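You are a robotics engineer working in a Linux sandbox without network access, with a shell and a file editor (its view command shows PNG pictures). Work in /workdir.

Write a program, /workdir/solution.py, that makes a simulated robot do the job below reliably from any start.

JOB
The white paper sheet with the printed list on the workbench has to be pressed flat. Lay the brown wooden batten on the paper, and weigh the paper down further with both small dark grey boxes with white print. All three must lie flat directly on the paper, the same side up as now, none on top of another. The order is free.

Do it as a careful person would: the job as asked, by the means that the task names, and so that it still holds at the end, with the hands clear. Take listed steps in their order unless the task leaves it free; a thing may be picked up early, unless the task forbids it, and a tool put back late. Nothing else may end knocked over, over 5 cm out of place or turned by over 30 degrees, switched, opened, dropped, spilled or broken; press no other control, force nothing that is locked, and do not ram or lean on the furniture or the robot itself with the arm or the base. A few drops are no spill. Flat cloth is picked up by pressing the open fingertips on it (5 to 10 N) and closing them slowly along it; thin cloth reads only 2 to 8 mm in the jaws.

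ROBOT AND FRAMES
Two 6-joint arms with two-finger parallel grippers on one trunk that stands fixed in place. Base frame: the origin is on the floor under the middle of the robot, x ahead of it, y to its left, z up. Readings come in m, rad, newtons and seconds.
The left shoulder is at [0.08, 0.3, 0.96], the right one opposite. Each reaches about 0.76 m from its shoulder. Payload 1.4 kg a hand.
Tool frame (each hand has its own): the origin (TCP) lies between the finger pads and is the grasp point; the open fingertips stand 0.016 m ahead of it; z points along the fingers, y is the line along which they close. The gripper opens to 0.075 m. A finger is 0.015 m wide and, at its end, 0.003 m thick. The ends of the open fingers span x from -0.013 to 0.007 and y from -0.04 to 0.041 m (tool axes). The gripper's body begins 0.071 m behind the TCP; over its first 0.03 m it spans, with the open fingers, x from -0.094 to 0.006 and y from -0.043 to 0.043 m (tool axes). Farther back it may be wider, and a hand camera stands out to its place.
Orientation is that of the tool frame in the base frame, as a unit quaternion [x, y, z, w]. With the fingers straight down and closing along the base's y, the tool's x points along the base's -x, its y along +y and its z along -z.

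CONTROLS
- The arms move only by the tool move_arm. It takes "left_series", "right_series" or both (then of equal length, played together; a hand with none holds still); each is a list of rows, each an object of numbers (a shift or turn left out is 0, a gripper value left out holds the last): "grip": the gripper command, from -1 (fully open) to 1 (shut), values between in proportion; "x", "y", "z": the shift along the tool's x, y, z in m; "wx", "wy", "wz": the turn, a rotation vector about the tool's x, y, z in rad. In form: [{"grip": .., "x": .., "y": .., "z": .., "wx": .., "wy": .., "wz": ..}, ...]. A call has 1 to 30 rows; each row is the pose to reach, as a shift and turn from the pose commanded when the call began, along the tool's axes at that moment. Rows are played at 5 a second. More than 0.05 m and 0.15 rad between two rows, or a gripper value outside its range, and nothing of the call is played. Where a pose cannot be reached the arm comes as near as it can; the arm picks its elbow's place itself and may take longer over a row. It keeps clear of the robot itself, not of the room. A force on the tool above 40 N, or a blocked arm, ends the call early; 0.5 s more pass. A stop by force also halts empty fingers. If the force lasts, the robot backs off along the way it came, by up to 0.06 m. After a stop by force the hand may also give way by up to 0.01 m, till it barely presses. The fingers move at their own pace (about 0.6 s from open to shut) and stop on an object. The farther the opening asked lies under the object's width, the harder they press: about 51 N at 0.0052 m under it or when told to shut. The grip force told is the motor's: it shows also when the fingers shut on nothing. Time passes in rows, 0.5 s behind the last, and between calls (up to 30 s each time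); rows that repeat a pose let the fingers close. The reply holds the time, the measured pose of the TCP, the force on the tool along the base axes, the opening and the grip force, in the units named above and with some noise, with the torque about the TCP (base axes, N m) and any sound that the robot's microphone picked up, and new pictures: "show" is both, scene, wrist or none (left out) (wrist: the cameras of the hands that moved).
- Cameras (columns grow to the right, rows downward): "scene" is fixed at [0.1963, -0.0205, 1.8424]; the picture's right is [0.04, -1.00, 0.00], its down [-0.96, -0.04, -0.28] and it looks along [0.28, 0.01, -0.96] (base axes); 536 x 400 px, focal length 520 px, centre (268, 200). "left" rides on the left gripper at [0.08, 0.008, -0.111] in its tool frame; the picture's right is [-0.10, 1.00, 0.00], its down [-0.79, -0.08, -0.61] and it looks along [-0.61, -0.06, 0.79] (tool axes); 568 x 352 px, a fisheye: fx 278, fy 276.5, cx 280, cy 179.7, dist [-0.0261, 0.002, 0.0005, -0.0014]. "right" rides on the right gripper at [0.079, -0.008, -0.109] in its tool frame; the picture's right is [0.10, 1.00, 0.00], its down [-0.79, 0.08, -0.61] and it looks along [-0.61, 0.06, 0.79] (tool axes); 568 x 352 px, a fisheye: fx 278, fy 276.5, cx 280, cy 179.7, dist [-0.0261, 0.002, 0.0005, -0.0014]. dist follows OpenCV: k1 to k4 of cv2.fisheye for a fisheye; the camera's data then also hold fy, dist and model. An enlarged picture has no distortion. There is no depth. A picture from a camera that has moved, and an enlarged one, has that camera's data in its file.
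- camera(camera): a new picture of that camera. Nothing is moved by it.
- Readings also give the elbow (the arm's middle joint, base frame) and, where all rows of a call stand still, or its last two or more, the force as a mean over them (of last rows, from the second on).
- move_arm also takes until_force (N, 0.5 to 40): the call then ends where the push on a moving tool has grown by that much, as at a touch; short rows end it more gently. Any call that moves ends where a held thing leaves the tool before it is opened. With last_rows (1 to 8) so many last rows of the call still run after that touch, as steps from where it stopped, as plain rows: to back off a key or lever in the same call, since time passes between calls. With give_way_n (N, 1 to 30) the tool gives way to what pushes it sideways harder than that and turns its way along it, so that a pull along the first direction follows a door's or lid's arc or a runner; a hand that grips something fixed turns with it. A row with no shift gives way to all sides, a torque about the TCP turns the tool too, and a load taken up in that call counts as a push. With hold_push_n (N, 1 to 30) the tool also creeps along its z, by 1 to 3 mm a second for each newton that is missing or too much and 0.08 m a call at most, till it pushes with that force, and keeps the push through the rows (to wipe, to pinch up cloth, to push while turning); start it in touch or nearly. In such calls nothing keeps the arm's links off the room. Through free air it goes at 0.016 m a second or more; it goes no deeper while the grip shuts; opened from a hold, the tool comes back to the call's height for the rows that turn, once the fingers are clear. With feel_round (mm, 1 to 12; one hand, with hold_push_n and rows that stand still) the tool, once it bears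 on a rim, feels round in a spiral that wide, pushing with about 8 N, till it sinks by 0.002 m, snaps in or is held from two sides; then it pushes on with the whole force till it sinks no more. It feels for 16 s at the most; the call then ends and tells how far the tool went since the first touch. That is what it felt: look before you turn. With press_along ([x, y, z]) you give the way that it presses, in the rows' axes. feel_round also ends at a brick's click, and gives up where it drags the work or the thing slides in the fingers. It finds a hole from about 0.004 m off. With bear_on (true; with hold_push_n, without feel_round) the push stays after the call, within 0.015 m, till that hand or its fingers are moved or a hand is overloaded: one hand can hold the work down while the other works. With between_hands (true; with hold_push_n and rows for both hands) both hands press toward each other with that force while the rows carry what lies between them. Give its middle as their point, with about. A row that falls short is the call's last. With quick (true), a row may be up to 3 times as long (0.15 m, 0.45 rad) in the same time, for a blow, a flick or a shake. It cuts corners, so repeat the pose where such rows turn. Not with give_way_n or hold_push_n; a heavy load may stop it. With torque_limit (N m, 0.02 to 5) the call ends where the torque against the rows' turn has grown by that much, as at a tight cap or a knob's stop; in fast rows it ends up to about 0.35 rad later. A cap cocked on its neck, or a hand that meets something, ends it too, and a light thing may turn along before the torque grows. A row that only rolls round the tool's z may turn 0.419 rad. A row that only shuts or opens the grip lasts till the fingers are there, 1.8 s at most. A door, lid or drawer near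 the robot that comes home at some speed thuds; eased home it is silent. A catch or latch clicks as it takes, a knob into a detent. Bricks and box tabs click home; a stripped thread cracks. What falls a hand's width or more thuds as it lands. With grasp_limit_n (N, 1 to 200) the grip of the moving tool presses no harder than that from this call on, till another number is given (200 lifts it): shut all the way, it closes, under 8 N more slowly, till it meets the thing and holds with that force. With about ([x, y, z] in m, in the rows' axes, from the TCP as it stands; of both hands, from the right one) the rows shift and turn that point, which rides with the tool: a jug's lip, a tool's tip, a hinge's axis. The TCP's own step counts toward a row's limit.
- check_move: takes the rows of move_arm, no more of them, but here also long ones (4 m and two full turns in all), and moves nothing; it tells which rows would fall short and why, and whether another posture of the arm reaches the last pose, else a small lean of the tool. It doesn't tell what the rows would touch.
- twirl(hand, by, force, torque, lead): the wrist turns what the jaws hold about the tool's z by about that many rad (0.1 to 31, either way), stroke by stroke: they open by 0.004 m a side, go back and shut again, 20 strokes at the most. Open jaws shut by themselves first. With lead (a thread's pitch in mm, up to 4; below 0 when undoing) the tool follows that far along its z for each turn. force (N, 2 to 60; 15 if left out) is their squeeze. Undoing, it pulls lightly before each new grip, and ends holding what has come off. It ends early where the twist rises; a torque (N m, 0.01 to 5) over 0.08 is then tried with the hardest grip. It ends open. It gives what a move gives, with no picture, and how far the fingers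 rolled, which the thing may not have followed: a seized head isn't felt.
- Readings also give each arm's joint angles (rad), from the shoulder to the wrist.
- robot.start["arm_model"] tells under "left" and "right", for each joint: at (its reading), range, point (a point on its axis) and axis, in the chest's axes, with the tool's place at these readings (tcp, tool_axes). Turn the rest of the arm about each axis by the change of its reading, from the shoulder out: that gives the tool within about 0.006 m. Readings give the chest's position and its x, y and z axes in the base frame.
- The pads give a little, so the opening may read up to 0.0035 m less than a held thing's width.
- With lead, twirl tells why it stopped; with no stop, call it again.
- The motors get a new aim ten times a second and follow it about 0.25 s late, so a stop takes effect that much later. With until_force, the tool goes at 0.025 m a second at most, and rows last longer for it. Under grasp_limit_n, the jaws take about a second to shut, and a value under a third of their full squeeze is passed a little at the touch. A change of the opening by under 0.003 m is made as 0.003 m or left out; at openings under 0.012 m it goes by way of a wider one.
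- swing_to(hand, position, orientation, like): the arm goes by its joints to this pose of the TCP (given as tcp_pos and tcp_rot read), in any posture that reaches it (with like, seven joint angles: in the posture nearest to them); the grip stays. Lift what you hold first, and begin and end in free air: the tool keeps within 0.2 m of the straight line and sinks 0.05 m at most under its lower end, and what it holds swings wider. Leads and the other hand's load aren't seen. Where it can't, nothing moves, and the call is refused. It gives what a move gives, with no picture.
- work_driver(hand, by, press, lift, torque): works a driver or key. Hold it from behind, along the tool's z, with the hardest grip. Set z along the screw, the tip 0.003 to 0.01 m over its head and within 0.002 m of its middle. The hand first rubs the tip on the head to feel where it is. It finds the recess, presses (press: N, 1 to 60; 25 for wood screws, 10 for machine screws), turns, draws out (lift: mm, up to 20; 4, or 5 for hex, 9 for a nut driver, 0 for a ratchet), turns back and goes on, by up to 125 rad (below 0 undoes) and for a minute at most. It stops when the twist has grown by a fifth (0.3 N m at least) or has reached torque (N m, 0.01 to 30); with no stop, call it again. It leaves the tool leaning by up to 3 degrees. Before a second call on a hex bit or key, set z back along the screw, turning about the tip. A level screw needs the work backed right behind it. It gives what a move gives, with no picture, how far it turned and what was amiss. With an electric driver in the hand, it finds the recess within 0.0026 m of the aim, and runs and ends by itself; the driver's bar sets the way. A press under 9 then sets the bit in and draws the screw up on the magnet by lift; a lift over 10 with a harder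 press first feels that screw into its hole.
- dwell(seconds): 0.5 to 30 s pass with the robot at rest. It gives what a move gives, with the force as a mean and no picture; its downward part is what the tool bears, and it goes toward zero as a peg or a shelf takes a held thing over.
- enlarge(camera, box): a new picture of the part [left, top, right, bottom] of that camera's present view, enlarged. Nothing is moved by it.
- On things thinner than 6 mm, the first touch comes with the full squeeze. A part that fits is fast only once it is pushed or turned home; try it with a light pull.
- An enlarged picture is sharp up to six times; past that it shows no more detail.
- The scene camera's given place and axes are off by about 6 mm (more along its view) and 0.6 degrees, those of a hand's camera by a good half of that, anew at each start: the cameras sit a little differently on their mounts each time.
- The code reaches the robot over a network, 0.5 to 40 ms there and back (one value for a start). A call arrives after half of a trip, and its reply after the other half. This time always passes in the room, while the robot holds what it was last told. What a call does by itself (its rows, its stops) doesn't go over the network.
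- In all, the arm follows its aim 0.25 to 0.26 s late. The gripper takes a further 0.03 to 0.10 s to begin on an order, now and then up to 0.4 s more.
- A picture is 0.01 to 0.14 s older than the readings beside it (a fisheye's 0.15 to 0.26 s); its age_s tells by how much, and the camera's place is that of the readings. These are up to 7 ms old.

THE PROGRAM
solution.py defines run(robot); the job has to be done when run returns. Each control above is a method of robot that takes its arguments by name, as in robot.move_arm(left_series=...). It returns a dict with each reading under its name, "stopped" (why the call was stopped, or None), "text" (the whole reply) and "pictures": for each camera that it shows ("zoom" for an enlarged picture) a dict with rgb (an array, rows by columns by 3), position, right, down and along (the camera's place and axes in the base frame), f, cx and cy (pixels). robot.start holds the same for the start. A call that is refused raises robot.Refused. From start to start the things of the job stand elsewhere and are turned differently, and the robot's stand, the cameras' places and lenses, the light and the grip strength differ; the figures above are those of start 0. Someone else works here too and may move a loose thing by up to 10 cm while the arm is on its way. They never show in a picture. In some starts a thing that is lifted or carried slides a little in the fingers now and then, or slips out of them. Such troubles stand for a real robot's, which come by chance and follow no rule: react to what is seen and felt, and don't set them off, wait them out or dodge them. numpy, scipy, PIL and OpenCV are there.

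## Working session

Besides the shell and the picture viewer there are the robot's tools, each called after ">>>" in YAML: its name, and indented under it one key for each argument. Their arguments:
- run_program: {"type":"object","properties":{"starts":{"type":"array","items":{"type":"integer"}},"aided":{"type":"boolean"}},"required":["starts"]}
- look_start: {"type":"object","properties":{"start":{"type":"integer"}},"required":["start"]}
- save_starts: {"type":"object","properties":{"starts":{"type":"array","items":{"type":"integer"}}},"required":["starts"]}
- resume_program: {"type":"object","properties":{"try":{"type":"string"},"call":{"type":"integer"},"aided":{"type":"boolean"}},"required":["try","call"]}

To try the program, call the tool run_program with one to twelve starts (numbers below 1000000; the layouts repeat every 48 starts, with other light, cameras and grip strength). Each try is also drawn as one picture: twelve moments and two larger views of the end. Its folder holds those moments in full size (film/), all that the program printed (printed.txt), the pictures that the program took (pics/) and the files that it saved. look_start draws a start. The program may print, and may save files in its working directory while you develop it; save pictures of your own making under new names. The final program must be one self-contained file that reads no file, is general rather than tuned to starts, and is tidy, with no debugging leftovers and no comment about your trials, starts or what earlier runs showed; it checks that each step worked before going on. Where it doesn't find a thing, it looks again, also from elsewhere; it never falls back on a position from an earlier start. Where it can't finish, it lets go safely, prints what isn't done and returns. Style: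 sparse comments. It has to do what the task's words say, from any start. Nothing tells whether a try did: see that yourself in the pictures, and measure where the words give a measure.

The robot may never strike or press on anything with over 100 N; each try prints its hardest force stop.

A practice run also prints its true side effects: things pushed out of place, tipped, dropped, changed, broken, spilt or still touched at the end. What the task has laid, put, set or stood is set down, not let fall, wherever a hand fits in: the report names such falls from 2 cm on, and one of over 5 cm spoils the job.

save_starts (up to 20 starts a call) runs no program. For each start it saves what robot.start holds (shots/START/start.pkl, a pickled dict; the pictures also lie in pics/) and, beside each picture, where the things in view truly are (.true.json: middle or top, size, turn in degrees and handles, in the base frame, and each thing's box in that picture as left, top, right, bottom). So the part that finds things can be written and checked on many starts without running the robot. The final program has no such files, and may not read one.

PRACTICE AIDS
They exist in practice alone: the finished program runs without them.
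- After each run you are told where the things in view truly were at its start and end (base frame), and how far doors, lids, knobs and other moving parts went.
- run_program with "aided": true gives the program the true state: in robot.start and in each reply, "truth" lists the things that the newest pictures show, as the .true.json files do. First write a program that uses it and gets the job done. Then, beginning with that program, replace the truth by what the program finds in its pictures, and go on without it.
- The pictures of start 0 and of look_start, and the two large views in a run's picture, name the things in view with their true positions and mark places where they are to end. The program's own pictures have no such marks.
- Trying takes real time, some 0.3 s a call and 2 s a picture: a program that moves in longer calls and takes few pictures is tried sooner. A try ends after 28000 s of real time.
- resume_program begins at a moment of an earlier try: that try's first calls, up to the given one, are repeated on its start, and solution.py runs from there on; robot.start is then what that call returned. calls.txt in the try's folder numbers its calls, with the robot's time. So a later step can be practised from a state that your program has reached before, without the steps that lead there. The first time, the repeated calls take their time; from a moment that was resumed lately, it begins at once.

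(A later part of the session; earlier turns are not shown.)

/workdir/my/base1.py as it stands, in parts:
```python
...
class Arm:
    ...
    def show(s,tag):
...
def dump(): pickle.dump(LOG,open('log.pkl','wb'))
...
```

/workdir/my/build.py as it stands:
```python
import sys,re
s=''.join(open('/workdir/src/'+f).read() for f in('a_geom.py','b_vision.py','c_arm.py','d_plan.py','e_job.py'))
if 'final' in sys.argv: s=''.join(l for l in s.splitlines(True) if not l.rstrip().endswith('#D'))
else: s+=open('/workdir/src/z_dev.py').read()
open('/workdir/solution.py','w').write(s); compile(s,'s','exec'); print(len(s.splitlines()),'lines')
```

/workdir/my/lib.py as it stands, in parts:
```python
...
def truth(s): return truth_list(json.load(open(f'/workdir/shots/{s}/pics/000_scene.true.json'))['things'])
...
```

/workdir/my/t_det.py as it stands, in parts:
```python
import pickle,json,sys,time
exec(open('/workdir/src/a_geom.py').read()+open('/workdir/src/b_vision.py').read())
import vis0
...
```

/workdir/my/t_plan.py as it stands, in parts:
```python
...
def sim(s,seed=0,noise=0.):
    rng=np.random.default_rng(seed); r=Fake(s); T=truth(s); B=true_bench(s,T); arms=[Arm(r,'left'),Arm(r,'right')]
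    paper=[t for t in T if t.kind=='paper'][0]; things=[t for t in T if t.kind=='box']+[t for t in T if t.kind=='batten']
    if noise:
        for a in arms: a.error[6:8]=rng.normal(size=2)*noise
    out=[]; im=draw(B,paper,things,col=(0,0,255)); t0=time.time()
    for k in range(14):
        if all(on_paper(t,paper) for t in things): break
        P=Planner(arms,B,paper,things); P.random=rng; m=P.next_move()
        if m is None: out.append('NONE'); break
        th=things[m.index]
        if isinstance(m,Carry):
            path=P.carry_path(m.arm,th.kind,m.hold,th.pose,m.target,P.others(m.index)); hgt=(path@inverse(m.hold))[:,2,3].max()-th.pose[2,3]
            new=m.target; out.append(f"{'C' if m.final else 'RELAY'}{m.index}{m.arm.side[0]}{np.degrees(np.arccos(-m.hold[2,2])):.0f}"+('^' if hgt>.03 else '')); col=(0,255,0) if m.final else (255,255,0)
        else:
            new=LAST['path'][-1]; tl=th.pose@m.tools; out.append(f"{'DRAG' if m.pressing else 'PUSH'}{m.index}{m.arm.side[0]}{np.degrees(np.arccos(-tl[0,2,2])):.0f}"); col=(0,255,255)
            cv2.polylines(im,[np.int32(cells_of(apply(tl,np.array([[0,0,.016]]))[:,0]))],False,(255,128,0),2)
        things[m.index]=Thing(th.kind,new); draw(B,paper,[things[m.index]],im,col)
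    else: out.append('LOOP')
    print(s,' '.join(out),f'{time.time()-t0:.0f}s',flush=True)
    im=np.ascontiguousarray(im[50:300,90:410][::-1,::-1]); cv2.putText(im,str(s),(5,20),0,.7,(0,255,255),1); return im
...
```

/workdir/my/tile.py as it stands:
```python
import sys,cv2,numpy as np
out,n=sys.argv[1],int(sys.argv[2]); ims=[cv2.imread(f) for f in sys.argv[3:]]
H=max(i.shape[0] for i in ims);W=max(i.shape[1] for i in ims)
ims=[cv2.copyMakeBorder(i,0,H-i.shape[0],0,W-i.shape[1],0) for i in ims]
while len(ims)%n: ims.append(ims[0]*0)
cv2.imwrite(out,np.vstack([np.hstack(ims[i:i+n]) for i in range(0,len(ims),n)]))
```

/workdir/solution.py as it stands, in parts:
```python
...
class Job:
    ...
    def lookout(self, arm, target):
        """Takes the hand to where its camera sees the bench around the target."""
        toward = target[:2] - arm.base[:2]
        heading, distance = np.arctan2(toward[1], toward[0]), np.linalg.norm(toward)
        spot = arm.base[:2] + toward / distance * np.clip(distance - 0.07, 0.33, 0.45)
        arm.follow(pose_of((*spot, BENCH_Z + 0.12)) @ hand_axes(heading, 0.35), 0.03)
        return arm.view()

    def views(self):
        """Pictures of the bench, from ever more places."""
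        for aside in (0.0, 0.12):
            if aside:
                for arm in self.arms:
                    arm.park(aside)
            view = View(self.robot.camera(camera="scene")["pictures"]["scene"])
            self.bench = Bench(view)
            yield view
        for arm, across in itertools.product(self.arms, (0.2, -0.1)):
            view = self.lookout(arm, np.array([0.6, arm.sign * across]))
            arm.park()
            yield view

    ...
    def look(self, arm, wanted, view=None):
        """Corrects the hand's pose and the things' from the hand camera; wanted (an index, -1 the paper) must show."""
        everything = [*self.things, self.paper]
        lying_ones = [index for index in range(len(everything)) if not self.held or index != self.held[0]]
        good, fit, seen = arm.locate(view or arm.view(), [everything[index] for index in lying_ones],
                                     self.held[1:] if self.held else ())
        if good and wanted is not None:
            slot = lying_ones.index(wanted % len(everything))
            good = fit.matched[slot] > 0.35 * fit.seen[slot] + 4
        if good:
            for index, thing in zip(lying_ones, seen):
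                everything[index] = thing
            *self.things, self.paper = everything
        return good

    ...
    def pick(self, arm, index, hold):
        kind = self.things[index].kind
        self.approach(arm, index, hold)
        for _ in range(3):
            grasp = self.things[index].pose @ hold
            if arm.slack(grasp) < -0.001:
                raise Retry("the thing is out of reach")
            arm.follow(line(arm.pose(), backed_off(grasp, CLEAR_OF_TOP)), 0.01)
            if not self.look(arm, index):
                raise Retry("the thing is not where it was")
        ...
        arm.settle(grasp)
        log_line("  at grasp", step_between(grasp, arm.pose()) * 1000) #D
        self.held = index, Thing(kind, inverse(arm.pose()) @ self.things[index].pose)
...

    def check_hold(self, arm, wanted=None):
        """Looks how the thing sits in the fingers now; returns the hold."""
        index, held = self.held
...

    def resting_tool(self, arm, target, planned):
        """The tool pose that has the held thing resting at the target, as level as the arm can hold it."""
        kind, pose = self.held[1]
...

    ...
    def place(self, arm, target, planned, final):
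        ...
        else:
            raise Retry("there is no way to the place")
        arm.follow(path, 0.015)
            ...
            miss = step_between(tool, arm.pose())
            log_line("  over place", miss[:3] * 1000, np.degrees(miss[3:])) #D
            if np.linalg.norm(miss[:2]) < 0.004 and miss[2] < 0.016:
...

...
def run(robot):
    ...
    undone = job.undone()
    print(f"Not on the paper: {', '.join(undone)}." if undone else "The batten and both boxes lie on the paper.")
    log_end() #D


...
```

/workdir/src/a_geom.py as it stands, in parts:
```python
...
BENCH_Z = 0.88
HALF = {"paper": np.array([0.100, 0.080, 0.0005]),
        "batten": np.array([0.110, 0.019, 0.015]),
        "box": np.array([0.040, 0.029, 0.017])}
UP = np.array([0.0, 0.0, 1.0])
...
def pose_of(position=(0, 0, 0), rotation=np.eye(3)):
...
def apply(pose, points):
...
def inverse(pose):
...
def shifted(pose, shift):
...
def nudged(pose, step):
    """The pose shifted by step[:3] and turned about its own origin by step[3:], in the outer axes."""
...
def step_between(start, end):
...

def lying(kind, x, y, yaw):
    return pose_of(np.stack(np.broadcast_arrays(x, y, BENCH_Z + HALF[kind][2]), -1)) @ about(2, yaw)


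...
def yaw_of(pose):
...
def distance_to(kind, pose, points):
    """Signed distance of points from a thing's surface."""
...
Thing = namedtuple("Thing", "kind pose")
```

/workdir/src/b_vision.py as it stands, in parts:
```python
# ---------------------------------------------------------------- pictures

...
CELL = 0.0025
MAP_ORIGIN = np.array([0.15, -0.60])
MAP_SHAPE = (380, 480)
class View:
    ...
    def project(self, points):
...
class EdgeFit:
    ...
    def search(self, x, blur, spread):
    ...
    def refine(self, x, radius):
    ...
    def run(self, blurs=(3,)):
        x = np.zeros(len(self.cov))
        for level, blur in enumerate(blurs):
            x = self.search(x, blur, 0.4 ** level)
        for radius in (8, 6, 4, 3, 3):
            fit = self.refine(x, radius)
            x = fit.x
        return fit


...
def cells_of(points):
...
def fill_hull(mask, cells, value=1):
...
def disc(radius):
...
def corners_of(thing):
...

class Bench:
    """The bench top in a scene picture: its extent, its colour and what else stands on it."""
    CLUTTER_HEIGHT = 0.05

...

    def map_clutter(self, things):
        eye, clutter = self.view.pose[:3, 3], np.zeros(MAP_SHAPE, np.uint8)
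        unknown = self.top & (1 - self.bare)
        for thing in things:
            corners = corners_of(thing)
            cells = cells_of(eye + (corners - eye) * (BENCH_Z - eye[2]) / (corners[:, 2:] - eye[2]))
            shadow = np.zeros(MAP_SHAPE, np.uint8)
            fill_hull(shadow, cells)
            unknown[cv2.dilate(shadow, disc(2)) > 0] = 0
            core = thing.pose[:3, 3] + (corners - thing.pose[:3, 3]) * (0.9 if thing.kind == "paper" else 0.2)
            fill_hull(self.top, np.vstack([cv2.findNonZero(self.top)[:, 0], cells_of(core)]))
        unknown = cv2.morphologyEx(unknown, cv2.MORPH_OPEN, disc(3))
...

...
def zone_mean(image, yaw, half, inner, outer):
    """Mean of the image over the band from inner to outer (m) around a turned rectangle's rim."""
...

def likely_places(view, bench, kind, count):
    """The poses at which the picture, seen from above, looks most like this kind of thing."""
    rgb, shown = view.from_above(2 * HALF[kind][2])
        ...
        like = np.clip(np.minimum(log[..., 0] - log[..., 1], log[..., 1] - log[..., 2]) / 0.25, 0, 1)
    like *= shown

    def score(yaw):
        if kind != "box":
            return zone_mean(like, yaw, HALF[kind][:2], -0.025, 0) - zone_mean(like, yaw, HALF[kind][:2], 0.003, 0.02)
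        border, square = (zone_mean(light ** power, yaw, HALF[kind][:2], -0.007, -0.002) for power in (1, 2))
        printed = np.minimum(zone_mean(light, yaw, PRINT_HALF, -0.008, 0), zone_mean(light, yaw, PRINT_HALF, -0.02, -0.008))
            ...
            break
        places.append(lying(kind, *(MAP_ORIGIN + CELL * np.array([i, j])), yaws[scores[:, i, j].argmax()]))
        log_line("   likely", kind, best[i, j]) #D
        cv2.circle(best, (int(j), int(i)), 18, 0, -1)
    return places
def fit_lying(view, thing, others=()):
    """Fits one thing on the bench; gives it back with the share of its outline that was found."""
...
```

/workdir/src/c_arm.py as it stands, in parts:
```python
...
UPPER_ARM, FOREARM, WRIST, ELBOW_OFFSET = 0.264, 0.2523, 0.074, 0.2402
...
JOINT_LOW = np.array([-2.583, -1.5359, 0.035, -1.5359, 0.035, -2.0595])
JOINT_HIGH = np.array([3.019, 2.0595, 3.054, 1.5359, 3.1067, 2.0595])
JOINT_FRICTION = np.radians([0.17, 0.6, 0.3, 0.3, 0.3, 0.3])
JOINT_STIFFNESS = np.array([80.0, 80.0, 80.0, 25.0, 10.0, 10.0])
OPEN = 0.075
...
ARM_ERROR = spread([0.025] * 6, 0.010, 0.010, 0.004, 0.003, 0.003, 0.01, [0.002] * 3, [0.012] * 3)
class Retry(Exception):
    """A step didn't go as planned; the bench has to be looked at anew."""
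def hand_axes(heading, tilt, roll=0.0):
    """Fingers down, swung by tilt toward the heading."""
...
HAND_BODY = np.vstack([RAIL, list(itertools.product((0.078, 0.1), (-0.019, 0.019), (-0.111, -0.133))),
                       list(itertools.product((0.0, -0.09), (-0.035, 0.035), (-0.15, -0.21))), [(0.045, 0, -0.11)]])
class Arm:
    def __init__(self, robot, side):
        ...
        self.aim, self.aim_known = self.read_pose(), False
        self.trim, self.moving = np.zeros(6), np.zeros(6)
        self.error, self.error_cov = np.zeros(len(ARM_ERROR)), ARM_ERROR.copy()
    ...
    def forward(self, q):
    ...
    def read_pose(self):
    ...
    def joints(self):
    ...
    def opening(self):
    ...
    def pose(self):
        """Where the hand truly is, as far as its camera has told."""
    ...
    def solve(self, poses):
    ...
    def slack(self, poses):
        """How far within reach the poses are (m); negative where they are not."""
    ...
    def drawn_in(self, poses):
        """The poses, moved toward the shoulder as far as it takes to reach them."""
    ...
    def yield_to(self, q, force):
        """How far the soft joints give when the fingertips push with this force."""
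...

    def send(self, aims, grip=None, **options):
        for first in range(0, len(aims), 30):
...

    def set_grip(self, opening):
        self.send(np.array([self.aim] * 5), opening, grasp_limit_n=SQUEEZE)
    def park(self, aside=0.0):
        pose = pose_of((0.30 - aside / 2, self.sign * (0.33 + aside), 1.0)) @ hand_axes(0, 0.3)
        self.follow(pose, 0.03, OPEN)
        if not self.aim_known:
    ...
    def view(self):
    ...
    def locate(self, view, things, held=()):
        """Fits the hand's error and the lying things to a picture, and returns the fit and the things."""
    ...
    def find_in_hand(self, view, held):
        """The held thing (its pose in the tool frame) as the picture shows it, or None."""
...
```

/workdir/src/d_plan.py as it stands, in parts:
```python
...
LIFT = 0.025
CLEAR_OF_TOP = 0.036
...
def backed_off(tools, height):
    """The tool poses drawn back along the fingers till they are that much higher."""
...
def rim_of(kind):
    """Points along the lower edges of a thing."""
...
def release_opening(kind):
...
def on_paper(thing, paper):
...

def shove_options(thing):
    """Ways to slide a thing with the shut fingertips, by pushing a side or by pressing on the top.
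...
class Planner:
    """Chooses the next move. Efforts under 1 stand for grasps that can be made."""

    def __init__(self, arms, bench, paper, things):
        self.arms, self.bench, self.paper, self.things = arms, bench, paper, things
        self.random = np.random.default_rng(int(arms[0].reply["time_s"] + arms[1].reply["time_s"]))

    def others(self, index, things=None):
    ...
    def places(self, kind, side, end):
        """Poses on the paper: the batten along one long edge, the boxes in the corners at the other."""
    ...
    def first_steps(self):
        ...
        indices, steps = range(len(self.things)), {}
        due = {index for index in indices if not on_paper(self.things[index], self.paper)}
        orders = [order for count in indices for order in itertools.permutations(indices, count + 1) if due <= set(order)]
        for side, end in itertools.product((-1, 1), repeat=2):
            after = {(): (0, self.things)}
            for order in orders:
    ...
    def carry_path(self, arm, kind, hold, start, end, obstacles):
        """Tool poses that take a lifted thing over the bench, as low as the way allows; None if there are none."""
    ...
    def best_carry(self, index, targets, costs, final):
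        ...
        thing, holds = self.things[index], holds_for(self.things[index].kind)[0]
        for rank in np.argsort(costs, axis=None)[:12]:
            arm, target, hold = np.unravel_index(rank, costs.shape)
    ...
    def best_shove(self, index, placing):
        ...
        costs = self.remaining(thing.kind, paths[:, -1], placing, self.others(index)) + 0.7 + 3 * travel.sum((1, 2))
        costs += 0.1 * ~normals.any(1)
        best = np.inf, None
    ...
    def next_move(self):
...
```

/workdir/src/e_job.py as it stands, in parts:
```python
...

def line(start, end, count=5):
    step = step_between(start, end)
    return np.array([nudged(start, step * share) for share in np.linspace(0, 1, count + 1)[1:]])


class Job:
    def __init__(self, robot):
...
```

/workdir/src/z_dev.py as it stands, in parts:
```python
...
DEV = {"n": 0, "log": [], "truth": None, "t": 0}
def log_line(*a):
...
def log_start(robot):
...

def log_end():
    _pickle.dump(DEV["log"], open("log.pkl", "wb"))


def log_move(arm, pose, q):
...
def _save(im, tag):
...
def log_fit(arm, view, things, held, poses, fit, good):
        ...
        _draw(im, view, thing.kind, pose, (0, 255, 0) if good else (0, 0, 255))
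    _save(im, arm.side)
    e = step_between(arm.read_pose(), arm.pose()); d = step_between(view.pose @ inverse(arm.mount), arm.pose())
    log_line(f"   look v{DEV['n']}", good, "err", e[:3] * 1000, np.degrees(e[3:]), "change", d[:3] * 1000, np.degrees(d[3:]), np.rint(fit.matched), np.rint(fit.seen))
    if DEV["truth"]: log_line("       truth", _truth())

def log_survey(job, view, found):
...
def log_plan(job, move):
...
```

View /workdir/my/t.png

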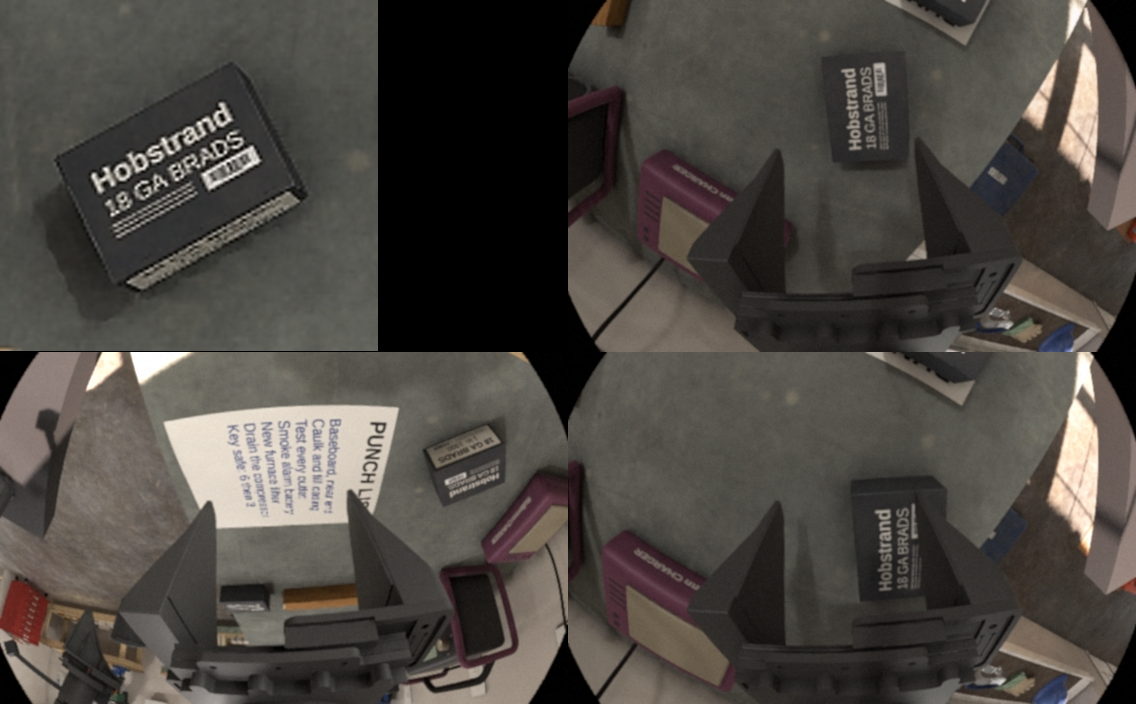

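```bash
cd /workdir/my && export OMP_NUM_THREADS=1 && V=1 timeout 500 python3 t_plan.py p0.png 12 36 2>&1 | cut -c1-220 | head -40; python3 tile.py t.png 2 ../shots/12/pics/000_scene.png ../shots/36/pics/000_scene.png ../shots/39/pics/000_scene.png ../shots/45/pics/000_scene.png; python3 - <<'E'
from lib import *
for s in (12,36,39,45):
    print(s,[(t.kind,(t.pose[:2,3]*1000).round(),round(float(np.degrees(yaw_of(t.pose))))) for t in truth(s)])
E
```

```text
  steps [(8.85, (0, -1, -1)), (9.14, (0, 1, -1)), (9.22, (2, 1, 0)), (9.57, (2, -1, 0)), (9.66, (0, -1, 1))]
  steps [(8.38, (0, -1, 1)), (8.51, (0, -1, -1)), (8.95, (0, 1, 1)), (8.99, (0, 1, -1)), (92.63, (1, 1, 1))]
  steps [(7.81, (2, -1, 0)), (8.21, (0, -1, 1)), (8.29, (1, -1, -1)), (8.33, (0, -1, -1)), (8.77, (0, 1, 1))]
  steps [(6.64, (1, -1, -1)), (7.22, (0, -1, 1)), (7.22, (2, -1, 0)), (7.37, (0, -1, -1)), (111.3, (1, 1, -1))]
  prep 1 -1 -1 [inf] gain -inf
  steps [(6.64, (1, -1, -1)), (7.22, (0, -1, 1)), (7.22, (2, -1, 0)), (7.37, (0, -1, -1)), (111.3, (1, 1, -1))]
  prep 1 -1 -1 [inf] gain -inf
  steps [(6.64, (1, -1, -1)), (7.22, (0, -1, 1)), (7.22, (2, -1, 0)), (7.37, (0, -1, -1)), (111.3, (1, 1, -1))]
  prep 1 -1 -1 [inf] gain -inf
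  steps [(6.64, (1, -1, -1)), (7.22, (0, -1, 1)), (7.22, (2, -1, 0)), (7.37, (0, -1, -1)), (111.3, (1, 1, -1))]
  prep 1 -1 -1 [inf] gain -inf
  steps [(6.64, (1, -1, -1)), (7.22, (0, -1, 1)), (7.22, (2, -1, 0)), (7.37, (0, -1, -1)), (111.3, (1, 1, -1))]
  prep 1 -1 -1 [inf] gain -inf
  steps [(6.64, (1, -1, -1)), (7.22, (0, -1, 1)), (7.22, (2, -1, 0)), (7.37, (0, -1, -1)), (111.3, (1, 1, -1))]
  prep 1 -1 -1 [inf] gain -inf
  steps [(6.64, (1, -1, -1)), (7.22, (0, -1, 1)), (7.22, (2, -1, 0)), (7.37, (0, -1, -1)), (111.3, (1, 1, -1))]
  prep 1 -1 -1 [inf] gain -inf
  steps [(6.64, (1, -1, -1)), (7.22, (0, -1, 1)), (7.22, (2, -1, 0)), (7.37, (0, -1, -1)), (111.3, (1, 1, -1))]
  prep 1 -1 -1 [inf] gain -inf
  steps [(6.64, (1, -1, -1)), (7.22, (0, -1, 1)), (7.22, (2, -1, 0)), (7.37, (0, -1, -1)), (111.3, (1, 1, -1))]
  prep 1 -1 -1 [inf] gain -inf
  steps [(6.64, (1, -1, -1)), (7.22, (0, -1, 1)), (7.22, (2, -1, 0)), (7.37, (0, -1, -1)), (111.3, (1, 1, -1))]
  prep 1 -1 -1 [inf] gain -inf
  steps [(6.64, (1, -1, -1)), (7.22, (0, -1, 1)), (7.22, (2, -1, 0)), (7.37, (0, -1, -1)), (111.3, (1, 1, -1))]
  prep 1 -1 -1 [inf] gain -inf
12 C0r50^ C0l45 C2r50 C2l45 C2l45 C2l45 C2l45 C2l45 C2l45 C2l45 C2l45 C2l45 C2l45 C2l45 LOOP 27s
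  steps [(10.73, (0, -1, -1)), (10.86, (0, 1, -1)), (10.9, (0, 1, 1)), (10.94, (2, -1, 0)), (11.08, (2, 1, 0))]
  steps [(10.73, (0, -1, -1)), (10.86, (0, -1, 1)), (10.9, (0, 1, 1)), (10.97, (0, 1, -1)), (96.15, (1, 1, 1))]
  steps [(10.73, (0, -1, -1)), (10.86, (0, -1, 1)), (10.9, (0, 1, 1)), (10.97, (0, 1, -1)), (96.15, (1, 1, 1))]
  steps [(10.73, (0, -1, -1)), (10.86, (0, -1, 1)), (10.9, (0, 1, 1)), (10.97, (0, 1, -1)), (96.15, (1, 1, 1))]
  steps [(10.73, (0, -1, -1)), (10.86, (0, -1, 1)), (10.9, (0, 1, 1)), (10.97, (0, 1, -1)), (96.15, (1, 1, 1))]
  steps [(10.73, (0, -1, -1)), (10.86, (0, -1, 1)), (10.9, (0, 1, 1)), (10.97, (0, 1, -1)), (96.15, (1, 1, 1))]
  steps [(10.73, (0, -1, -1)), (10.86, (0, -1, 1)), (10.9, (0, 1, 1)), (10.97, (0, 1, -1)), (96.15, (1, 1, 1))]
  steps [(10.73, (0, -1, -1)), (10.86, (0, -1, 1)), (10.9, (0, 1, 1)), (10.97, (0, 1, -1)), (96.15, (1, 1, 1))]
  steps [(10.73, (0, -1, -1)), (10.86, (0, -1, 1)), (10.9, (0, 1, 1)), (10.97, (0, 1, -1)), (96.15, (1, 1, 1))]
  steps [(10.73, (0, -1, -1)), (10.86, (0, -1, 1)), (10.9, (0, 1, 1)), (10.97, (0, 1, -1)), (96.15, (1, 1, 1))]
  steps [(10.73, (0, -1, -1)), (10.86, (0, -1, 1)), (10.9, (0, 1, 1)), (10.97, (0, 1, -1)), (96.15, (1, 1, 1))]
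  steps [(10.73, (0, -1, -1)), (10.86, (0, -1, 1)), (10.9, (0, 1, 1)), (10.97, (0, 1, -1)), (96.15, (1, 1, 1))]
  steps [(10.73, (0, -1, -1)), (10.86, (0, -1, 1)), (10.9, (0, 1, 1)), (10.97, (0, 1, -1)), (96.15, (1, 1, 1))]
  steps [(10.73, (0, -1, -1)), (10.86, (0, -1, 1)), (10.9, (0, 1, 1)), (10.97, (0, 1, -1)), (96.15, (1, 1, 1))]
12 [('batten', array([ 581., -146.]), -160), ('paper', array([598., 130.]), 4), ('box', array([ 695., -262.]), 4), ('box', array([820., 194.]), 124)]
36 [('batten', array([ 719., -177.]), 49), ('paper', array([598.,  30.]), 4), ('box', array([ 556., -200.]), -108), ('box', array([796., 155.]), 58)]
39 [('batten', array([567., -32.]), 174), ('paper', array([598., 130.]), 4), ('box', array([ 691., -224.]), 177), ('box', array([781.,  -2.]), 160)]
45 [('batten', array([719.,  45.]), -179), ('paper', array([598., 230.]), 4), ('box', array([ 613., -129.]), 133), ('box', array([774., 247.]), -83)]
```

View /workdir/my/t.png

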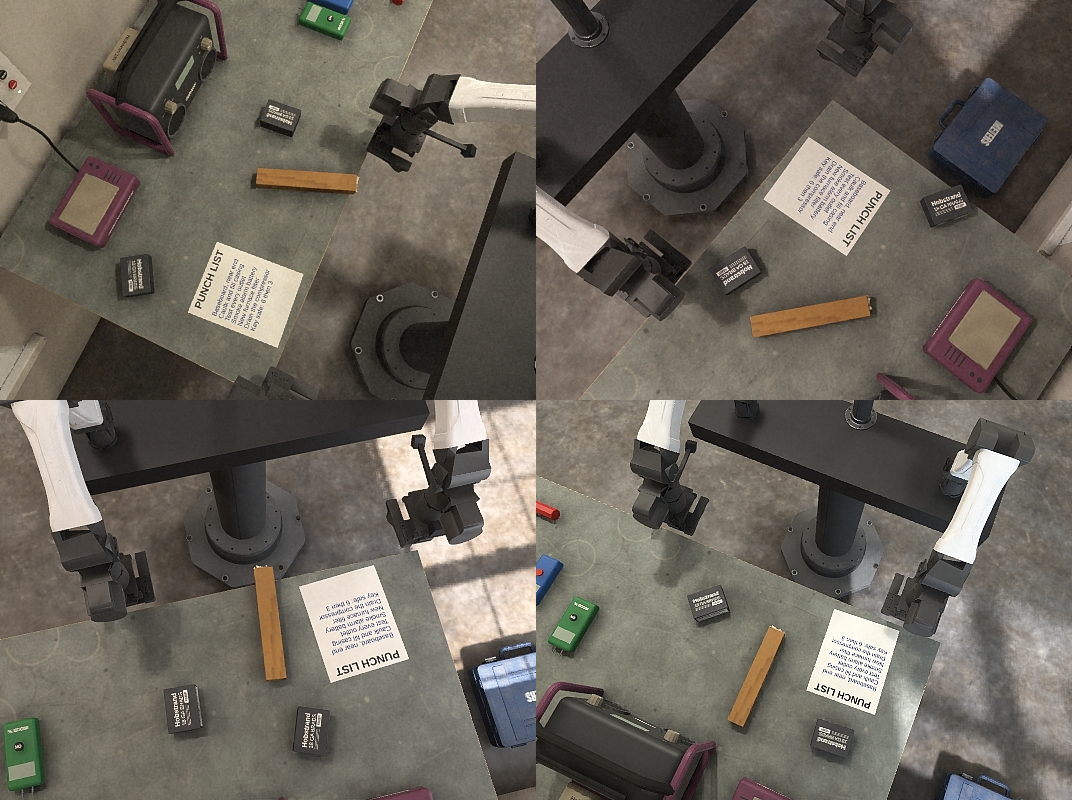

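```bash
cd /workdir && python3 - <<'E'
import re
def sub(f,a,b,n=1):
    s=open(f).read(); assert s.count(a)>=1,(f,a); open(f,'w').write(s.replace(a,b) if n==0 else s.replace(a,b,n))
V,A,P,J,Z=('src/'+f for f in('b_vision.py','c_arm.py','d_plan.py','e_job.py','z_dev.py'))
# ---- vision
sub(V,'''        x = np.zeros(len(self.cov))
        for level, blur in enumerate(blurs):
            x = self.search(x, blur, 0.4 ** level)
        for radius in (8, 6, 4, 3, 3):
            fit = self.refine(x, radius)
            x = fit.x
        return fit
''','''        expected = found = np.zeros(len(self.cov))
        for level, blur in enumerate(blurs):
            found = self.search(found, blur, 0.4 ** level)
        fits = []
        for x, radii in ((expected, (4, 3, 3, 3)), (found, (8, 6, 4, 3, 3))):
            for radius in radii:
                fit = self.refine(x, radius)
                x = fit.x
            fits.append(fit)
        return max(fits, key=lambda fit: fit.matched.sum() - 0.5 * fit.seen.sum() - fit.x @ self.prior @ fit.x)
''')
sub(V,'''    def map_clutter(self, things):
        eye, clutter = self.view.pose[:3, 3], np.zeros(MAP_SHAPE, np.uint8)
        unknown = self.top & (1 - self.bare)
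        for thing in things:
            corners = corners_of(thing)
            cells = cells_of(eye + (corners - eye) * (BENCH_Z - eye[2]) / (corners[:, 2:] - eye[2]))
            shadow = np.zeros(MAP_SHAPE, np.uint8)
            fill_hull(shadow, cells)
            unknown[cv2.dilate(shadow, disc(2)) > 0] = 0
            core = thing.pose[:3, 3] + (corners - thing.pose[:3, 3]) * (0.9 if thing.kind == "paper" else 0.2)
''','''    def map_clutter(self, things):
        eye, clutter = self.view.pose[:3, 3], np.zeros(MAP_SHAPE, np.uint8)
        unknown = self.top & (1 - self.bare) & (1 - covered_by(self.view, things))
        for thing in things:
            middle = thing.pose[:3, 3]
            core = middle + (corners_of(thing) - middle) * (0.9 if thing.kind == "paper" else 0.2)
''')
sub(V,'''class Bench:
''','''def covered_by(view, things):
    """The part of the bench's map that the things hide from the camera."""
    eye, covered = view.pose[:3, 3], np.zeros(MAP_SHAPE, np.uint8)
    for corners in map(corners_of, things):
        fill_hull(covered, cells_of(eye + (corners - eye) * (BENCH_Z - eye[2]) / (corners[:, 2:] - eye[2])))
    return cv2.dilate(covered, disc(2))


class Bench:
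''')
sub(V,'def likely_places(view, bench, kind, count):','def likely_places(view, bench, kind, count, solids=()):')
sub(V,'''    like *= shown

    def score(yaw):
        if kind != "box":
            return zone_mean(like, yaw, HALF[kind][:2], -0.025, 0) - zone_mean(like, yaw, HALF[kind][:2], 0.003, 0.02)
''','''    like = np.where(covered_by(view, solids) > 0, 0.6, like * shown)

    def score(yaw):
        if kind != "box":
            return zone_mean(like, yaw, HALF[kind][:2], -0.02, 0) - zone_mean(like, yaw, HALF[kind][:2], 0.003, 0.015)
''')
sub(V,'''    """The poses at which the picture, seen from above, looks most like this kind of thing."""''','''    """Where the picture, seen from above, looks most like this kind of thing, and how much."""''')
sub(V,'''        places.append(lying(kind, *(MAP_ORIGIN + CELL * np.array([i, j])), yaws[scores[:, i, j].argmax()]))
        log_line("   likely", kind, best[i, j]) #D
''','''        pose = lying(kind, *(MAP_ORIGIN + CELL * np.array([i, j])), yaws[scores[:, i, j].argmax()])
        places.append((Thing(kind, pose), best[i, j]))
''')
# ---- arm
sub(A,'[0.17, 0.6, 0.3, 0.3, 0.3, 0.3]','[0.17, 0.75, 0.25, 0.3, 0.3, 0.3]')
sub(A,'25.0, 10.0, 10.0','12.0, 10.0, 10.0')
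sub(A,'self.trim, self.moving = np.zeros(6), np.zeros(6)','self.trim, self.moving, self.push = np.zeros(6), np.zeros(6), np.zeros(3)')
s=open(A).read()
a=s.index('    def send(');b=s.index('    def set_grip(')
s=s[:a]+'''    def send(self, poses, grip=None, **options):
        aims = [self.aim]
        for pose in poses:
            step = step_between(aims[-1], pose)
            aims.extend(line(aims[-1], pose, 1 + int(max(np.linalg.norm(step[:3]) / 0.045, np.linalg.norm(step[3:]) / 0.14))))
        for first in range(1, len(aims), 30):
            rows = []
            for step in inverse(self.aim) @ aims[first:first + 30]:
                rows.append(dict(zip(("x", "y", "z", "wx", "wy", "wz"), step_between(np.eye(4), step).tolist())))
                if grip is not None:
                    rows[-1]["grip"] = float(np.clip(1 - 2 * grip / OPEN, -1, 1))
            self.reply = self.robot.move_arm(**{f"{self.side}_series": rows}, **options)
            self.aim = aims[first:first + 30][-1]
            if self.reply["stopped"] or "out of reach" in self.reply["text"]:
                log_line(self.reply["text"]) #D
                self.aim, self.aim_known, self.trim, self.push = self.read_pose(), False, np.zeros(6), np.zeros(3)
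                raise Retry(self.reply["stopped"] or "a pose was out of reach")

    def follow(self, poses, pace=0.025, grip=None, push=None, touching=False):
        """Goes through the poses, pace (m) a row, leading each joint by its friction and by the push (N), which stays."""
        poses = self.drawn_in(np.reshape(poses, (-1, 4, 4)))
        corners = np.vstack([self.joints(), self.solve(poses)[0].clip(JOINT_LOW + 0.03, JOINT_HIGH - 0.03)])
        moves = np.linalg.norm(np.diff(self.forward(corners)[:, :3, 3], axis=0), axis=1)
        times = np.cumsum(np.r_[0, np.maximum(moves / pace, np.abs(np.diff(corners, axis=0)).sum(1) / 0.12) + 1e-6])
        change = np.zeros(3) if push is None else push - self.push
        ramp = 1 + int(np.linalg.norm(change))
        ticks = np.linspace(0, times[-1], max(int(times[-1]) + 1, ramp) + 1)
        q = np.column_stack([np.interp(ticks, times, column) for column in corners.T])
        lead, start = [], q[0]
        for row in q[1:]:
            began = np.abs(row - start) > 0.001
            self.moving, start = np.where(began, np.sign(row - start), self.moving), np.where(began, row, start)
            lead.append(self.moving * JOINT_FRICTION + self.trim)
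        pushes = self.push + np.outer(np.minimum(np.arange(1, len(q)) / ramp, 1), change)
        aims, self.push = q[1:] + lead + self.yield_to(q[1:], pushes), pushes[-1]
        aims[:, 2] = np.maximum(aims[:, 2], ELBOW_OFFSET + 0.22)
        self.send(self.forward(np.vstack([aims, aims[-1]])), grip)
        if not touching:
            gain = np.clip(q[-1, 2] - ELBOW_OFFSET, 0.4, 1) / 2
            self.trim = np.clip(self.trim + gain * (q[-1] - self.joints()), -0.03, 0.03)
        log_move(self, poses[-1], q[-1]) #D

    def go(self, pose, pace, **options):
        self.follow(line(self.pose(), pose), pace, **options)

    def settle(self, pose):
        for _ in range(4):
            miss = (inverse(self.drawn_in(pose)) @ self.pose())[:3, 3]
            if np.linalg.norm(miss / (0.004, 0.002, 0.004)) > 1:
                self.follow(pose, 0.006)

'''+s[b:]
open(A,'w').write(s)
sub(A,'self.follow(pose, 0.03, OPEN)','self.follow(pose, 0.03, OPEN, np.zeros(3))')
sub('src/a_geom.py','''def lying(''','''def line(start, end, count=5):
    step = step_between(start, end)
    return np.array([nudged(start, step * share) for share in np.linspace(0, 1, count + 1)[1:]])


def lying(''')
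# ---- job
s=open(J).read()
a=s.index('def line(');b=s.index('class Job:'); s=s[:a]+s[b:]
s=re.sub(r'arm\.follow\(line\(arm\.pose\(\), (.*?)(?:, 3)?\), (0\.\d+)',r'arm.go(\1, \2',s)
open(J,'w').write(s)
E
grep -n "arm.go\|arm.follow" src/e_job.py
```

```text
31:        arm.follow(pose_of((*spot, BENCH_Z + 0.12)) @ hand_axes(heading, 0.35), 0.03)
90:        arm.follow(backed_off(self.things[index].pose @ tool, 0.07), 0.03, OPEN)
101:            arm.go(backed_off(grasp, CLEAR_OF_TOP), 0.01)
107:        arm.go(grasp, 0.006)
116:        arm.go(shifted(arm.pose(), UP * LIFT), 0.006)
144:        arm.go(backed_off(arm.pose(), CLEAR_OF_TOP + 0.006), 0.007, touching=True)
157:        arm.follow(path, 0.015)
165:            arm.go(shifted(tool, UP * height), 0.006)
166:        arm.go(shifted(tool, -0.003 * UP), 0.004, touching=True)
173:        arm.go(backed_off(self.things[index].pose @ tools[0], rise + 0.008), 0.01)
179:        arm.follow(backed_off(path[0], rise), 0.008, 0)
181:        arm.go(path[0], 0.006, touching=pressing)
185:            arm.go(shifted(path[0], -0.003 * UP), 0.001, touching=True,
187:            arm.follow(shifted(path[1:], -0.003 * UP), 0.004, force=PRESS * (0.6 * way - UP), touching=True)
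188:            arm.go(backed_off(arm.pose(, 0.03)), 0.006, touching=True)
191:            arm.follow(path[1:], 0.004)
193:            arm.follow([clear, *line(clear, backed_off(clear, rise + 0.006))], 0.007)
209:            arm.follow([shifted(arm.pose(), high), *line(shifted(arm.pose(), high), above, 10)], 0.015)
210:            arm.go(shifted(origin, -0.003 * UP), 0.005, touching=True)
215:            arm.go(backed_off(arm.pose(, 0.09 - height)), 0.012,
```

```bash
cd /workdir && cat > src/e_job.py <<'E'


# ---------------------------------------------------------------- the job

WANTED = {"box": 2, "batten": 1, "paper": 1}
WEIGHT = {"box": 2.0, "batten": 1.3}
PRESS = 7.0
MOST_MOVES = 28


class Job:
    def __init__(self, robot):
        self.robot = robot
        self.arms = [Arm(robot, side) for side in ("left", "right")]
        self.bench, self.paper, self.things = None, None, []
        self.held = None
        self.setbacks = 0

    def planner(self):
        return Planner(self.arms, self.bench, self.paper, self.things, self.setbacks)

    def enlarged(self, view, things):
        pixels = view.project(np.vstack([corners_of(thing) for thing in things]))
        low = np.maximum(pixels.min(0) - 12, 0)
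        high = np.minimum(pixels.max(0) + 12, view.usable.shape[::-1])
        return View(self.robot.enlarge(camera="scene", box=[int(edge) for edge in (*low, *high)])["pictures"]["zoom"])

    def lookout(self, arm, target):
        """Takes the hand to where its camera sees the bench around the target."""
        toward = target[:2] - arm.base[:2]
        heading, distance = np.arctan2(toward[1], toward[0]), np.linalg.norm(toward)
        spot = arm.base[:2] + toward / distance * np.clip(distance - 0.07, 0.33, 0.45)
        arm.follow(pose_of((*spot, BENCH_Z + 0.12)) @ hand_axes(heading, 0.35), 0.03)
        return arm.view()

    def views(self):
        """Pictures of the bench, from ever more places."""
        for aside in (0.0, 0.12):
            if aside:
                for arm in self.arms:
                    arm.park(aside)
            view = View(self.robot.camera(camera="scene")["pictures"]["scene"])
            self.bench = Bench(view)
            yield view
        for arm, across in itertools.product(self.arms, (0.2, -0.1)):
            view = self.lookout(arm, np.array([0.6, arm.sign * across]))
            arm.park()
            yield view

    def survey(self):
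        found = []

        def missing(kind):
            return WANTED[kind] - sum(thing.kind == kind for thing in found)

        def solids():
            return [thing for thing in found if thing.kind != "paper"]

        def confirm(view, guesses):
            if guesses and view.dist is None:
                view = self.enlarged(view, [guess for guess, _ in guesses])
            for guess, likeness in guesses:
                taken = any(distance_to(thing.kind, thing.pose, guess.pose[None, :3, 3]) < 0 for thing in solids())
                if missing(guess.kind) and (guess.kind == "paper" or not taken):
                    thing, share = fit_lying(view, guess, solids())
                    log_line("   fit", guess.kind, round(float(likeness), 2), round(share, 2)) #D
                    if share + min(likeness, 0.5) > 0.75:
                        found.append(thing)
            log_survey(self, view, found) #D

        for view in self.views():
            guesses = [guess for kind, count in (("box", 3), ("batten", 1)) if missing(kind)
                       for guess in likely_places(view, self.bench, kind, count)]
            confirm(view, guesses + [(self.paper, 0.05)] * bool(self.paper and missing("paper")))
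            if missing("paper"):
                confirm(view, likely_places(view, self.bench, "paper", 1, solids()))
            if not any(map(missing, WANTED)):
                break
        self.bench.map_clutter(found)
        self.paper = next((thing for thing in found if thing.kind == "paper"), None)
        self.things = [thing for kind in ("box", "batten") for thing in found if thing.kind == kind]

    def look(self, arm, wanted, view=None):
        """Corrects the hand's pose and the things' from the hand camera; wanted (an index, -1 the paper) must show."""
        everything = [*self.things, self.paper]
        lying_ones = [index for index in range(len(everything)) if not self.held or index != self.held[0]]
        good, fit, seen = arm.locate(view or arm.view(), [everything[index] for index in lying_ones],
                                     self.held[1:] if self.held else ())
        if wanted is not None:
            slot = lying_ones.index(wanted % len(everything))
            if not good or fit.matched[slot] < 0.35 * fit.seen[slot] + 4:
                raise Retry(f"the {everything[wanted].kind} is not where it was")
        if good:
            for index, thing in zip(lying_ones, seen):
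                everything[index] = thing
            *self.things, self.paper = everything

    def take_bearings(self, arm):
        arm.error_cov = ARM_ERROR.copy()
        self.look(arm, None, self.lookout(arm, self.paper.pose[:3, 3]))
        arm.park()

    def approach(self, arm, index, tool, height):
        """Brings the open hand to this height over a tool pose at a thing, looking whether the thing is there."""
        arm.follow(backed_off(self.things[index].pose @ tool, 0.07), 0.03, OPEN)
        self.look(arm, index)
        for _ in range(3):
            arm.go(backed_off(self.things[index].pose @ tool, height), 0.01)
            self.look(arm, index)
            if abs((inverse(self.things[index].pose @ tool) @ arm.pose())[1, 3]) < 0.004:
                break

    def pick(self, arm, index, hold):
        self.approach(arm, index, hold, CLEAR_OF_TOP)
        kind, pose = self.things[index]
        if arm.slack(pose @ hold) < -0.002:
            raise Retry(f"the {kind} is out of reach")
        arm.go(pose @ hold, 0.006)
        arm.settle(pose @ hold)
        log_line("  at grasp", (inverse(pose @ hold) @ arm.pose())[:3, 3] * 1000, "z", (arm.pose() - pose @ hold)[2, 3] * 1000) #D
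        in_hand = inverse(arm.pose()) @ pose
        in_hand[1, 3] = 0
        arm.set_grip(0)
        if abs(arm.opening() - 2 * HALF[kind][1]) > 0.006:
            raise Retry(f"the fingers missed the {kind}")
        self.held = index, Thing(kind, in_hand)
        arm.go(shifted(arm.pose(), UP * LIFT), 0.006, push=WEIGHT[kind] * UP)

    def holding(self, arm):
        return bool(self.held) and arm.opening() > 2 * HALF[self.held[1].kind][1] - 0.008

    def check_hold(self, arm, wanted=None):
        """Looks how the thing sits in the fingers now; returns the hold."""
        index, held = self.held
        view = arm.view()
        if not self.holding(arm):
            raise Retry(f"the {held.kind} slipped out")
        self.held = index, arm.find_in_hand(view, held) or held
        self.look(arm, wanted, view)
        return inverse(self.held[1].pose)

    def resting_tool(self, arm, target, planned):
        """The tool pose that has the held thing resting at the target, as level as the arm can hold it."""
        kind, pose = self.held[1]
        for share in (0, 0.33, 0.67, 1):
            tool = target @ inverse(pose)
            tool = nudged(tool, step_between(tool, target @ planned) * np.repeat((0, share), 3))
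            corners = corners_of(Thing(kind, tool @ pose))
            tool = shifted(tool, np.r_[target[:2, 3] - corners[:, :2].mean(0), BENCH_Z + 0.001 - corners[:, 2].min()])
            if arm.slack(tool) > -0.002 and apply(tool, HAND_BODY)[:, 2].min() > BENCH_Z + 0.008:
                break
        return tool

    def set_down(self, arm, tool):
        arm.go(shifted(tool, -0.002 * UP), 0.004, touching=True)
        arm.follow(shifted(tool, -0.002 * UP), push=np.zeros(3), touching=True)
        log_line("  down", step_between(tool, arm.pose())[:3] * 1000) #D
        arm.set_grip(release_opening(self.held[1].kind))
        self.held = None
        arm.go(backed_off(arm.pose(), CLEAR_OF_TOP + 0.006), 0.007, touching=True)

    def place(self, arm, target, planned, final):
        index, kind = self.held[0], self.held[1].kind
        on_sheet = inverse(self.paper.pose) @ target
        hold = self.check_hold(arm)
        start, planner = arm.pose() @ inverse(hold), self.planner()
        for way in (hold, planned):
            path = planner.carry_path(arm, kind, way, start, self.paper.pose @ on_sheet, planner.others(index))
            if path is not None:
                break
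        else:
            raise Retry("there is no way to the place")
        log_line("  carry height", (path[:, 2, 3].max() - path[0, 2, 3] + LIFT) * 1000) #D
        arm.follow(path, 0.015)
        for height in (0.012, 0.008, 0.008):
            self.check_hold(arm, -1 if final else None)
            tool = self.resting_tool(arm, self.paper.pose @ on_sheet, planned)
            miss = step_between(tool, arm.pose())
            log_line("  over place", miss[:3] * 1000, np.degrees(miss[3:])) #D
            if np.linalg.norm(miss[:2]) < 0.004 and miss[2] < 0.016:
                break
            arm.go(shifted(tool, UP * height), 0.006)
        self.set_down(arm, tool)

    def shove(self, arm, index, tools, pressing):
        rise = 0.015 if pressing else CLEAR_OF_TOP
        self.approach(arm, index, tools[0], rise + 0.008)
        path = self.things[index].pose @ tools
        if arm.slack(path).min() < -0.003:
            raise Retry(f"the {self.things[index].kind} is out of reach")
        way = (path[-1] - path[-2])[:3, 3] / np.linalg.norm((path[-1] - path[-2])[:3, 3])
        arm.follow(backed_off(path[0], rise), 0.008)
        arm.set_grip(0)
        arm.go(path[0], 0.006, touching=pressing)
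        if pressing:
            path = shifted(path, -0.002 * UP)
            arm.follow(path[0], push=-PRESS * UP, touching=True)
            log_line("  pressed", step_between(path[0], arm.pose())[:3] * 1000) #D
            arm.follow(path[1:], 0.004, push=PRESS * (0.6 * way - UP), touching=True)
            log_line("  dragged", step_between(path[-1], arm.pose())[:3] * 1000) #D
            arm.go(backed_off(arm.pose(), 0.012), 0.006, push=np.zeros(3), touching=True)
        else:
            arm.settle(path[0])
            arm.follow(path[1:], 0.004)
            clear = shifted(path[-1], -0.006 * way)
            arm.follow([clear, *line(clear, backed_off(clear, rise + 0.006))], 0.007)

    def make(self, move):
        if isinstance(move, Shove):
            self.shove(*move)
        else:
            self.pick(move.arm, move.index, move.hold)
            self.place(move.arm, move.target, move.hold, move.final)

    def withdraw(self, arm):
        """Puts back whatever the hand still holds and takes the hand off the bench."""
        if self.held:
            arm.set_grip(0)
        if self.holding(arm):
            index, held = self.held
            origin = self.things[index].pose @ inverse(held.pose)
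            high = 0.05 * UP * (np.linalg.norm((origin - arm.pose())[:2, 3]) > 0.02)
            start, end = shifted(arm.pose(), high), shifted(origin, LIFT * UP + high)
            arm.follow([start, *line(start, end, 10)], 0.015, push=WEIGHT[held.kind] * UP)
            self.set_down(arm, origin)
        self.held = None
        if 0.02 < arm.opening() and arm.reply[f"{arm.side}_grip_force"] > 1:
            arm.set_grip(min(OPEN, arm.opening() + 0.014))
        height = arm.pose()[2, 3] - BENCH_Z
        if height < 0.085:
            arm.go(backed_off(arm.pose(), 0.09 - height), 0.012, push=np.zeros(3))
        arm.park()

    def attempt(self, step, *arguments):
        try:
            step(*arguments)
        except (Retry, self.robot.Refused) as reason:
            print(f"Trying anew: {reason}")
            log_line("RETRY", reason) #D
            return False
        return True

    def undone(self):
        if not self.paper:
            return ["the paper was not found"]
        return [f"a {self.things[index].kind} does not lie on the paper" for index in due(self.things, self.paper)] + \
               [f"a {kind} was not found" for kind in ("box", "batten")
                for _ in range(WANTED[kind] - sum(thing.kind == kind for thing in self.things))]

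    def begin(self):
        for arm in self.arms:
            arm.send(line(arm.aim, shifted(arm.aim, 0.1 * UP)), OPEN)
            arm.park()
        self.survey()
        for arm in self.arms if self.paper else ():
            self.take_bearings(arm)

    def work(self):
        self.attempt(self.begin)
        for _ in range(MOST_MOVES):
            if not self.undone() or self.setbacks > 6:
                break
            move = self.paper and due(self.things, self.paper) and self.planner().next_move()
            if move: log_plan(self, move) #D
            self.setbacks = 0 if move and self.attempt(self.make, move) else self.setbacks + 1
            if move:
                any(self.attempt(self.withdraw, move.arm) for _ in range(3))
            self.attempt(self.survey)
            if move and self.paper and self.setbacks > 1:
                self.attempt(self.take_bearings, move.arm)


def run(robot):
    robot = log_start(robot) #D
    job = Job(robot)
    job.work()
    undone = job.undone()
    print(f"Not done: {'; '.join(undone)}." if undone else "The batten and both boxes lie on the paper.")
E
python3 - <<'E'
def sub(f,a,b,n=1):
    s=open(f).read(); assert s.count(a)>=1,(f,a); open(f,'w').write(s.replace(a,b) if n==0 else s.replace(a,b,n))
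V,A,P,J,Z=('/workdir/src/'+f for f in('b_vision.py','c_arm.py','d_plan.py','e_job.py','z_dev.py'))
sub(P,'''def shove_options(''','''def due(things, paper):
    """The indices of the things that don't lie on the paper, or not clear of the others."""
    def overlaps(thing):
        rim = apply(thing.pose, rim_of(thing.kind) * (1, 1, 0))
        return any(distance_to(other.kind, other.pose, rim).min() < -0.005 for other in things if other is not thing)

    return [index for index, thing in enumerate(things) if not on_paper(thing, paper) or overlaps(thing)]


def shove_options(''')
sub(P,'''    def __init__(self, arms, bench, paper, things):
        self.arms, self.bench, self.paper, self.things = arms, bench, paper, things
''','''    def __init__(self, arms, bench, paper, things, setbacks):
        self.arms, self.bench, self.paper, self.things = arms, bench, paper, things
        self.due, self.variety = due(things, paper), 0.2 * max(setbacks - 1, 0)
''')
sub(P,'''        due = {index for index in indices if not on_paper(self.things[index], self.paper)}
        orders = [order for count in indices for order in itertools.permutations(indices, count + 1) if due <= set(order)]
''','''        orders = [order for count in indices for order in itertools.permutations(indices, count + 1)
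                  if set(self.due) <= set(order)]
''')
sub(P,'''        for rank in np.argsort(costs, axis=None)[:12]:''','''        for rank in np.argsort(costs + self.variety * self.random.random(costs.shape), axis=None)[:12]:''')
sub(P,'costs += 0.1 * ~normals.any(1)','costs += 0.1 * ~normals.any(1) + self.variety * self.random.random(len(costs))')
sub(Z,'''def log_end():
    _pickle.dump(DEV["log"], open("log.pkl", "wb"))
''','''_run = run


def run(robot):
    try:
        _run(robot)
    finally:
        _pickle.dump((DEV["log"], DEV["fits"]), open("log.pkl", "wb"))
''')
sub(Z,'"t": 0}','"t": 0, "fits": []}')
sub(Z,'''    _save(im, arm.side)
''','''    _save(im, arm.side)
    DEV["fits"].append(dict(n=DEV["n"], log=len(DEV["log"]) - 1, side=arm.side, mount=arm.mount, before=view.pose, after=arm.pose(), opening=arm.opening(),
                            things=[tuple(t) for t in things], held=[tuple(t) for t in held], poses=poses))
''')
sub('/workdir/my/t_plan.py','Planner(arms,B,paper,things)','Planner(arms,B,paper,things,0)')
E
python3 my/build.py
cat > my/show.sh <<'E'
#!/bin/bash
# usage: show.sh run  -> short log
for d in "$@"; do echo "== $d"; grep -v "     mv\|  truth\|mount\|  steps" $d/dbg.txt | cut -c1-${W:-170}; done
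E
cat > my/brief.sh <<'E'
#!/bin/bash
for d in "$@"; do echo "== $d"; grep "PLAN\|RETRY\|False\|stopped\|Stopped" $d/dbg.txt | cut -c1-${W:-150}; done
E
chmod +x my/*.sh
```

```text
1290 lines
```

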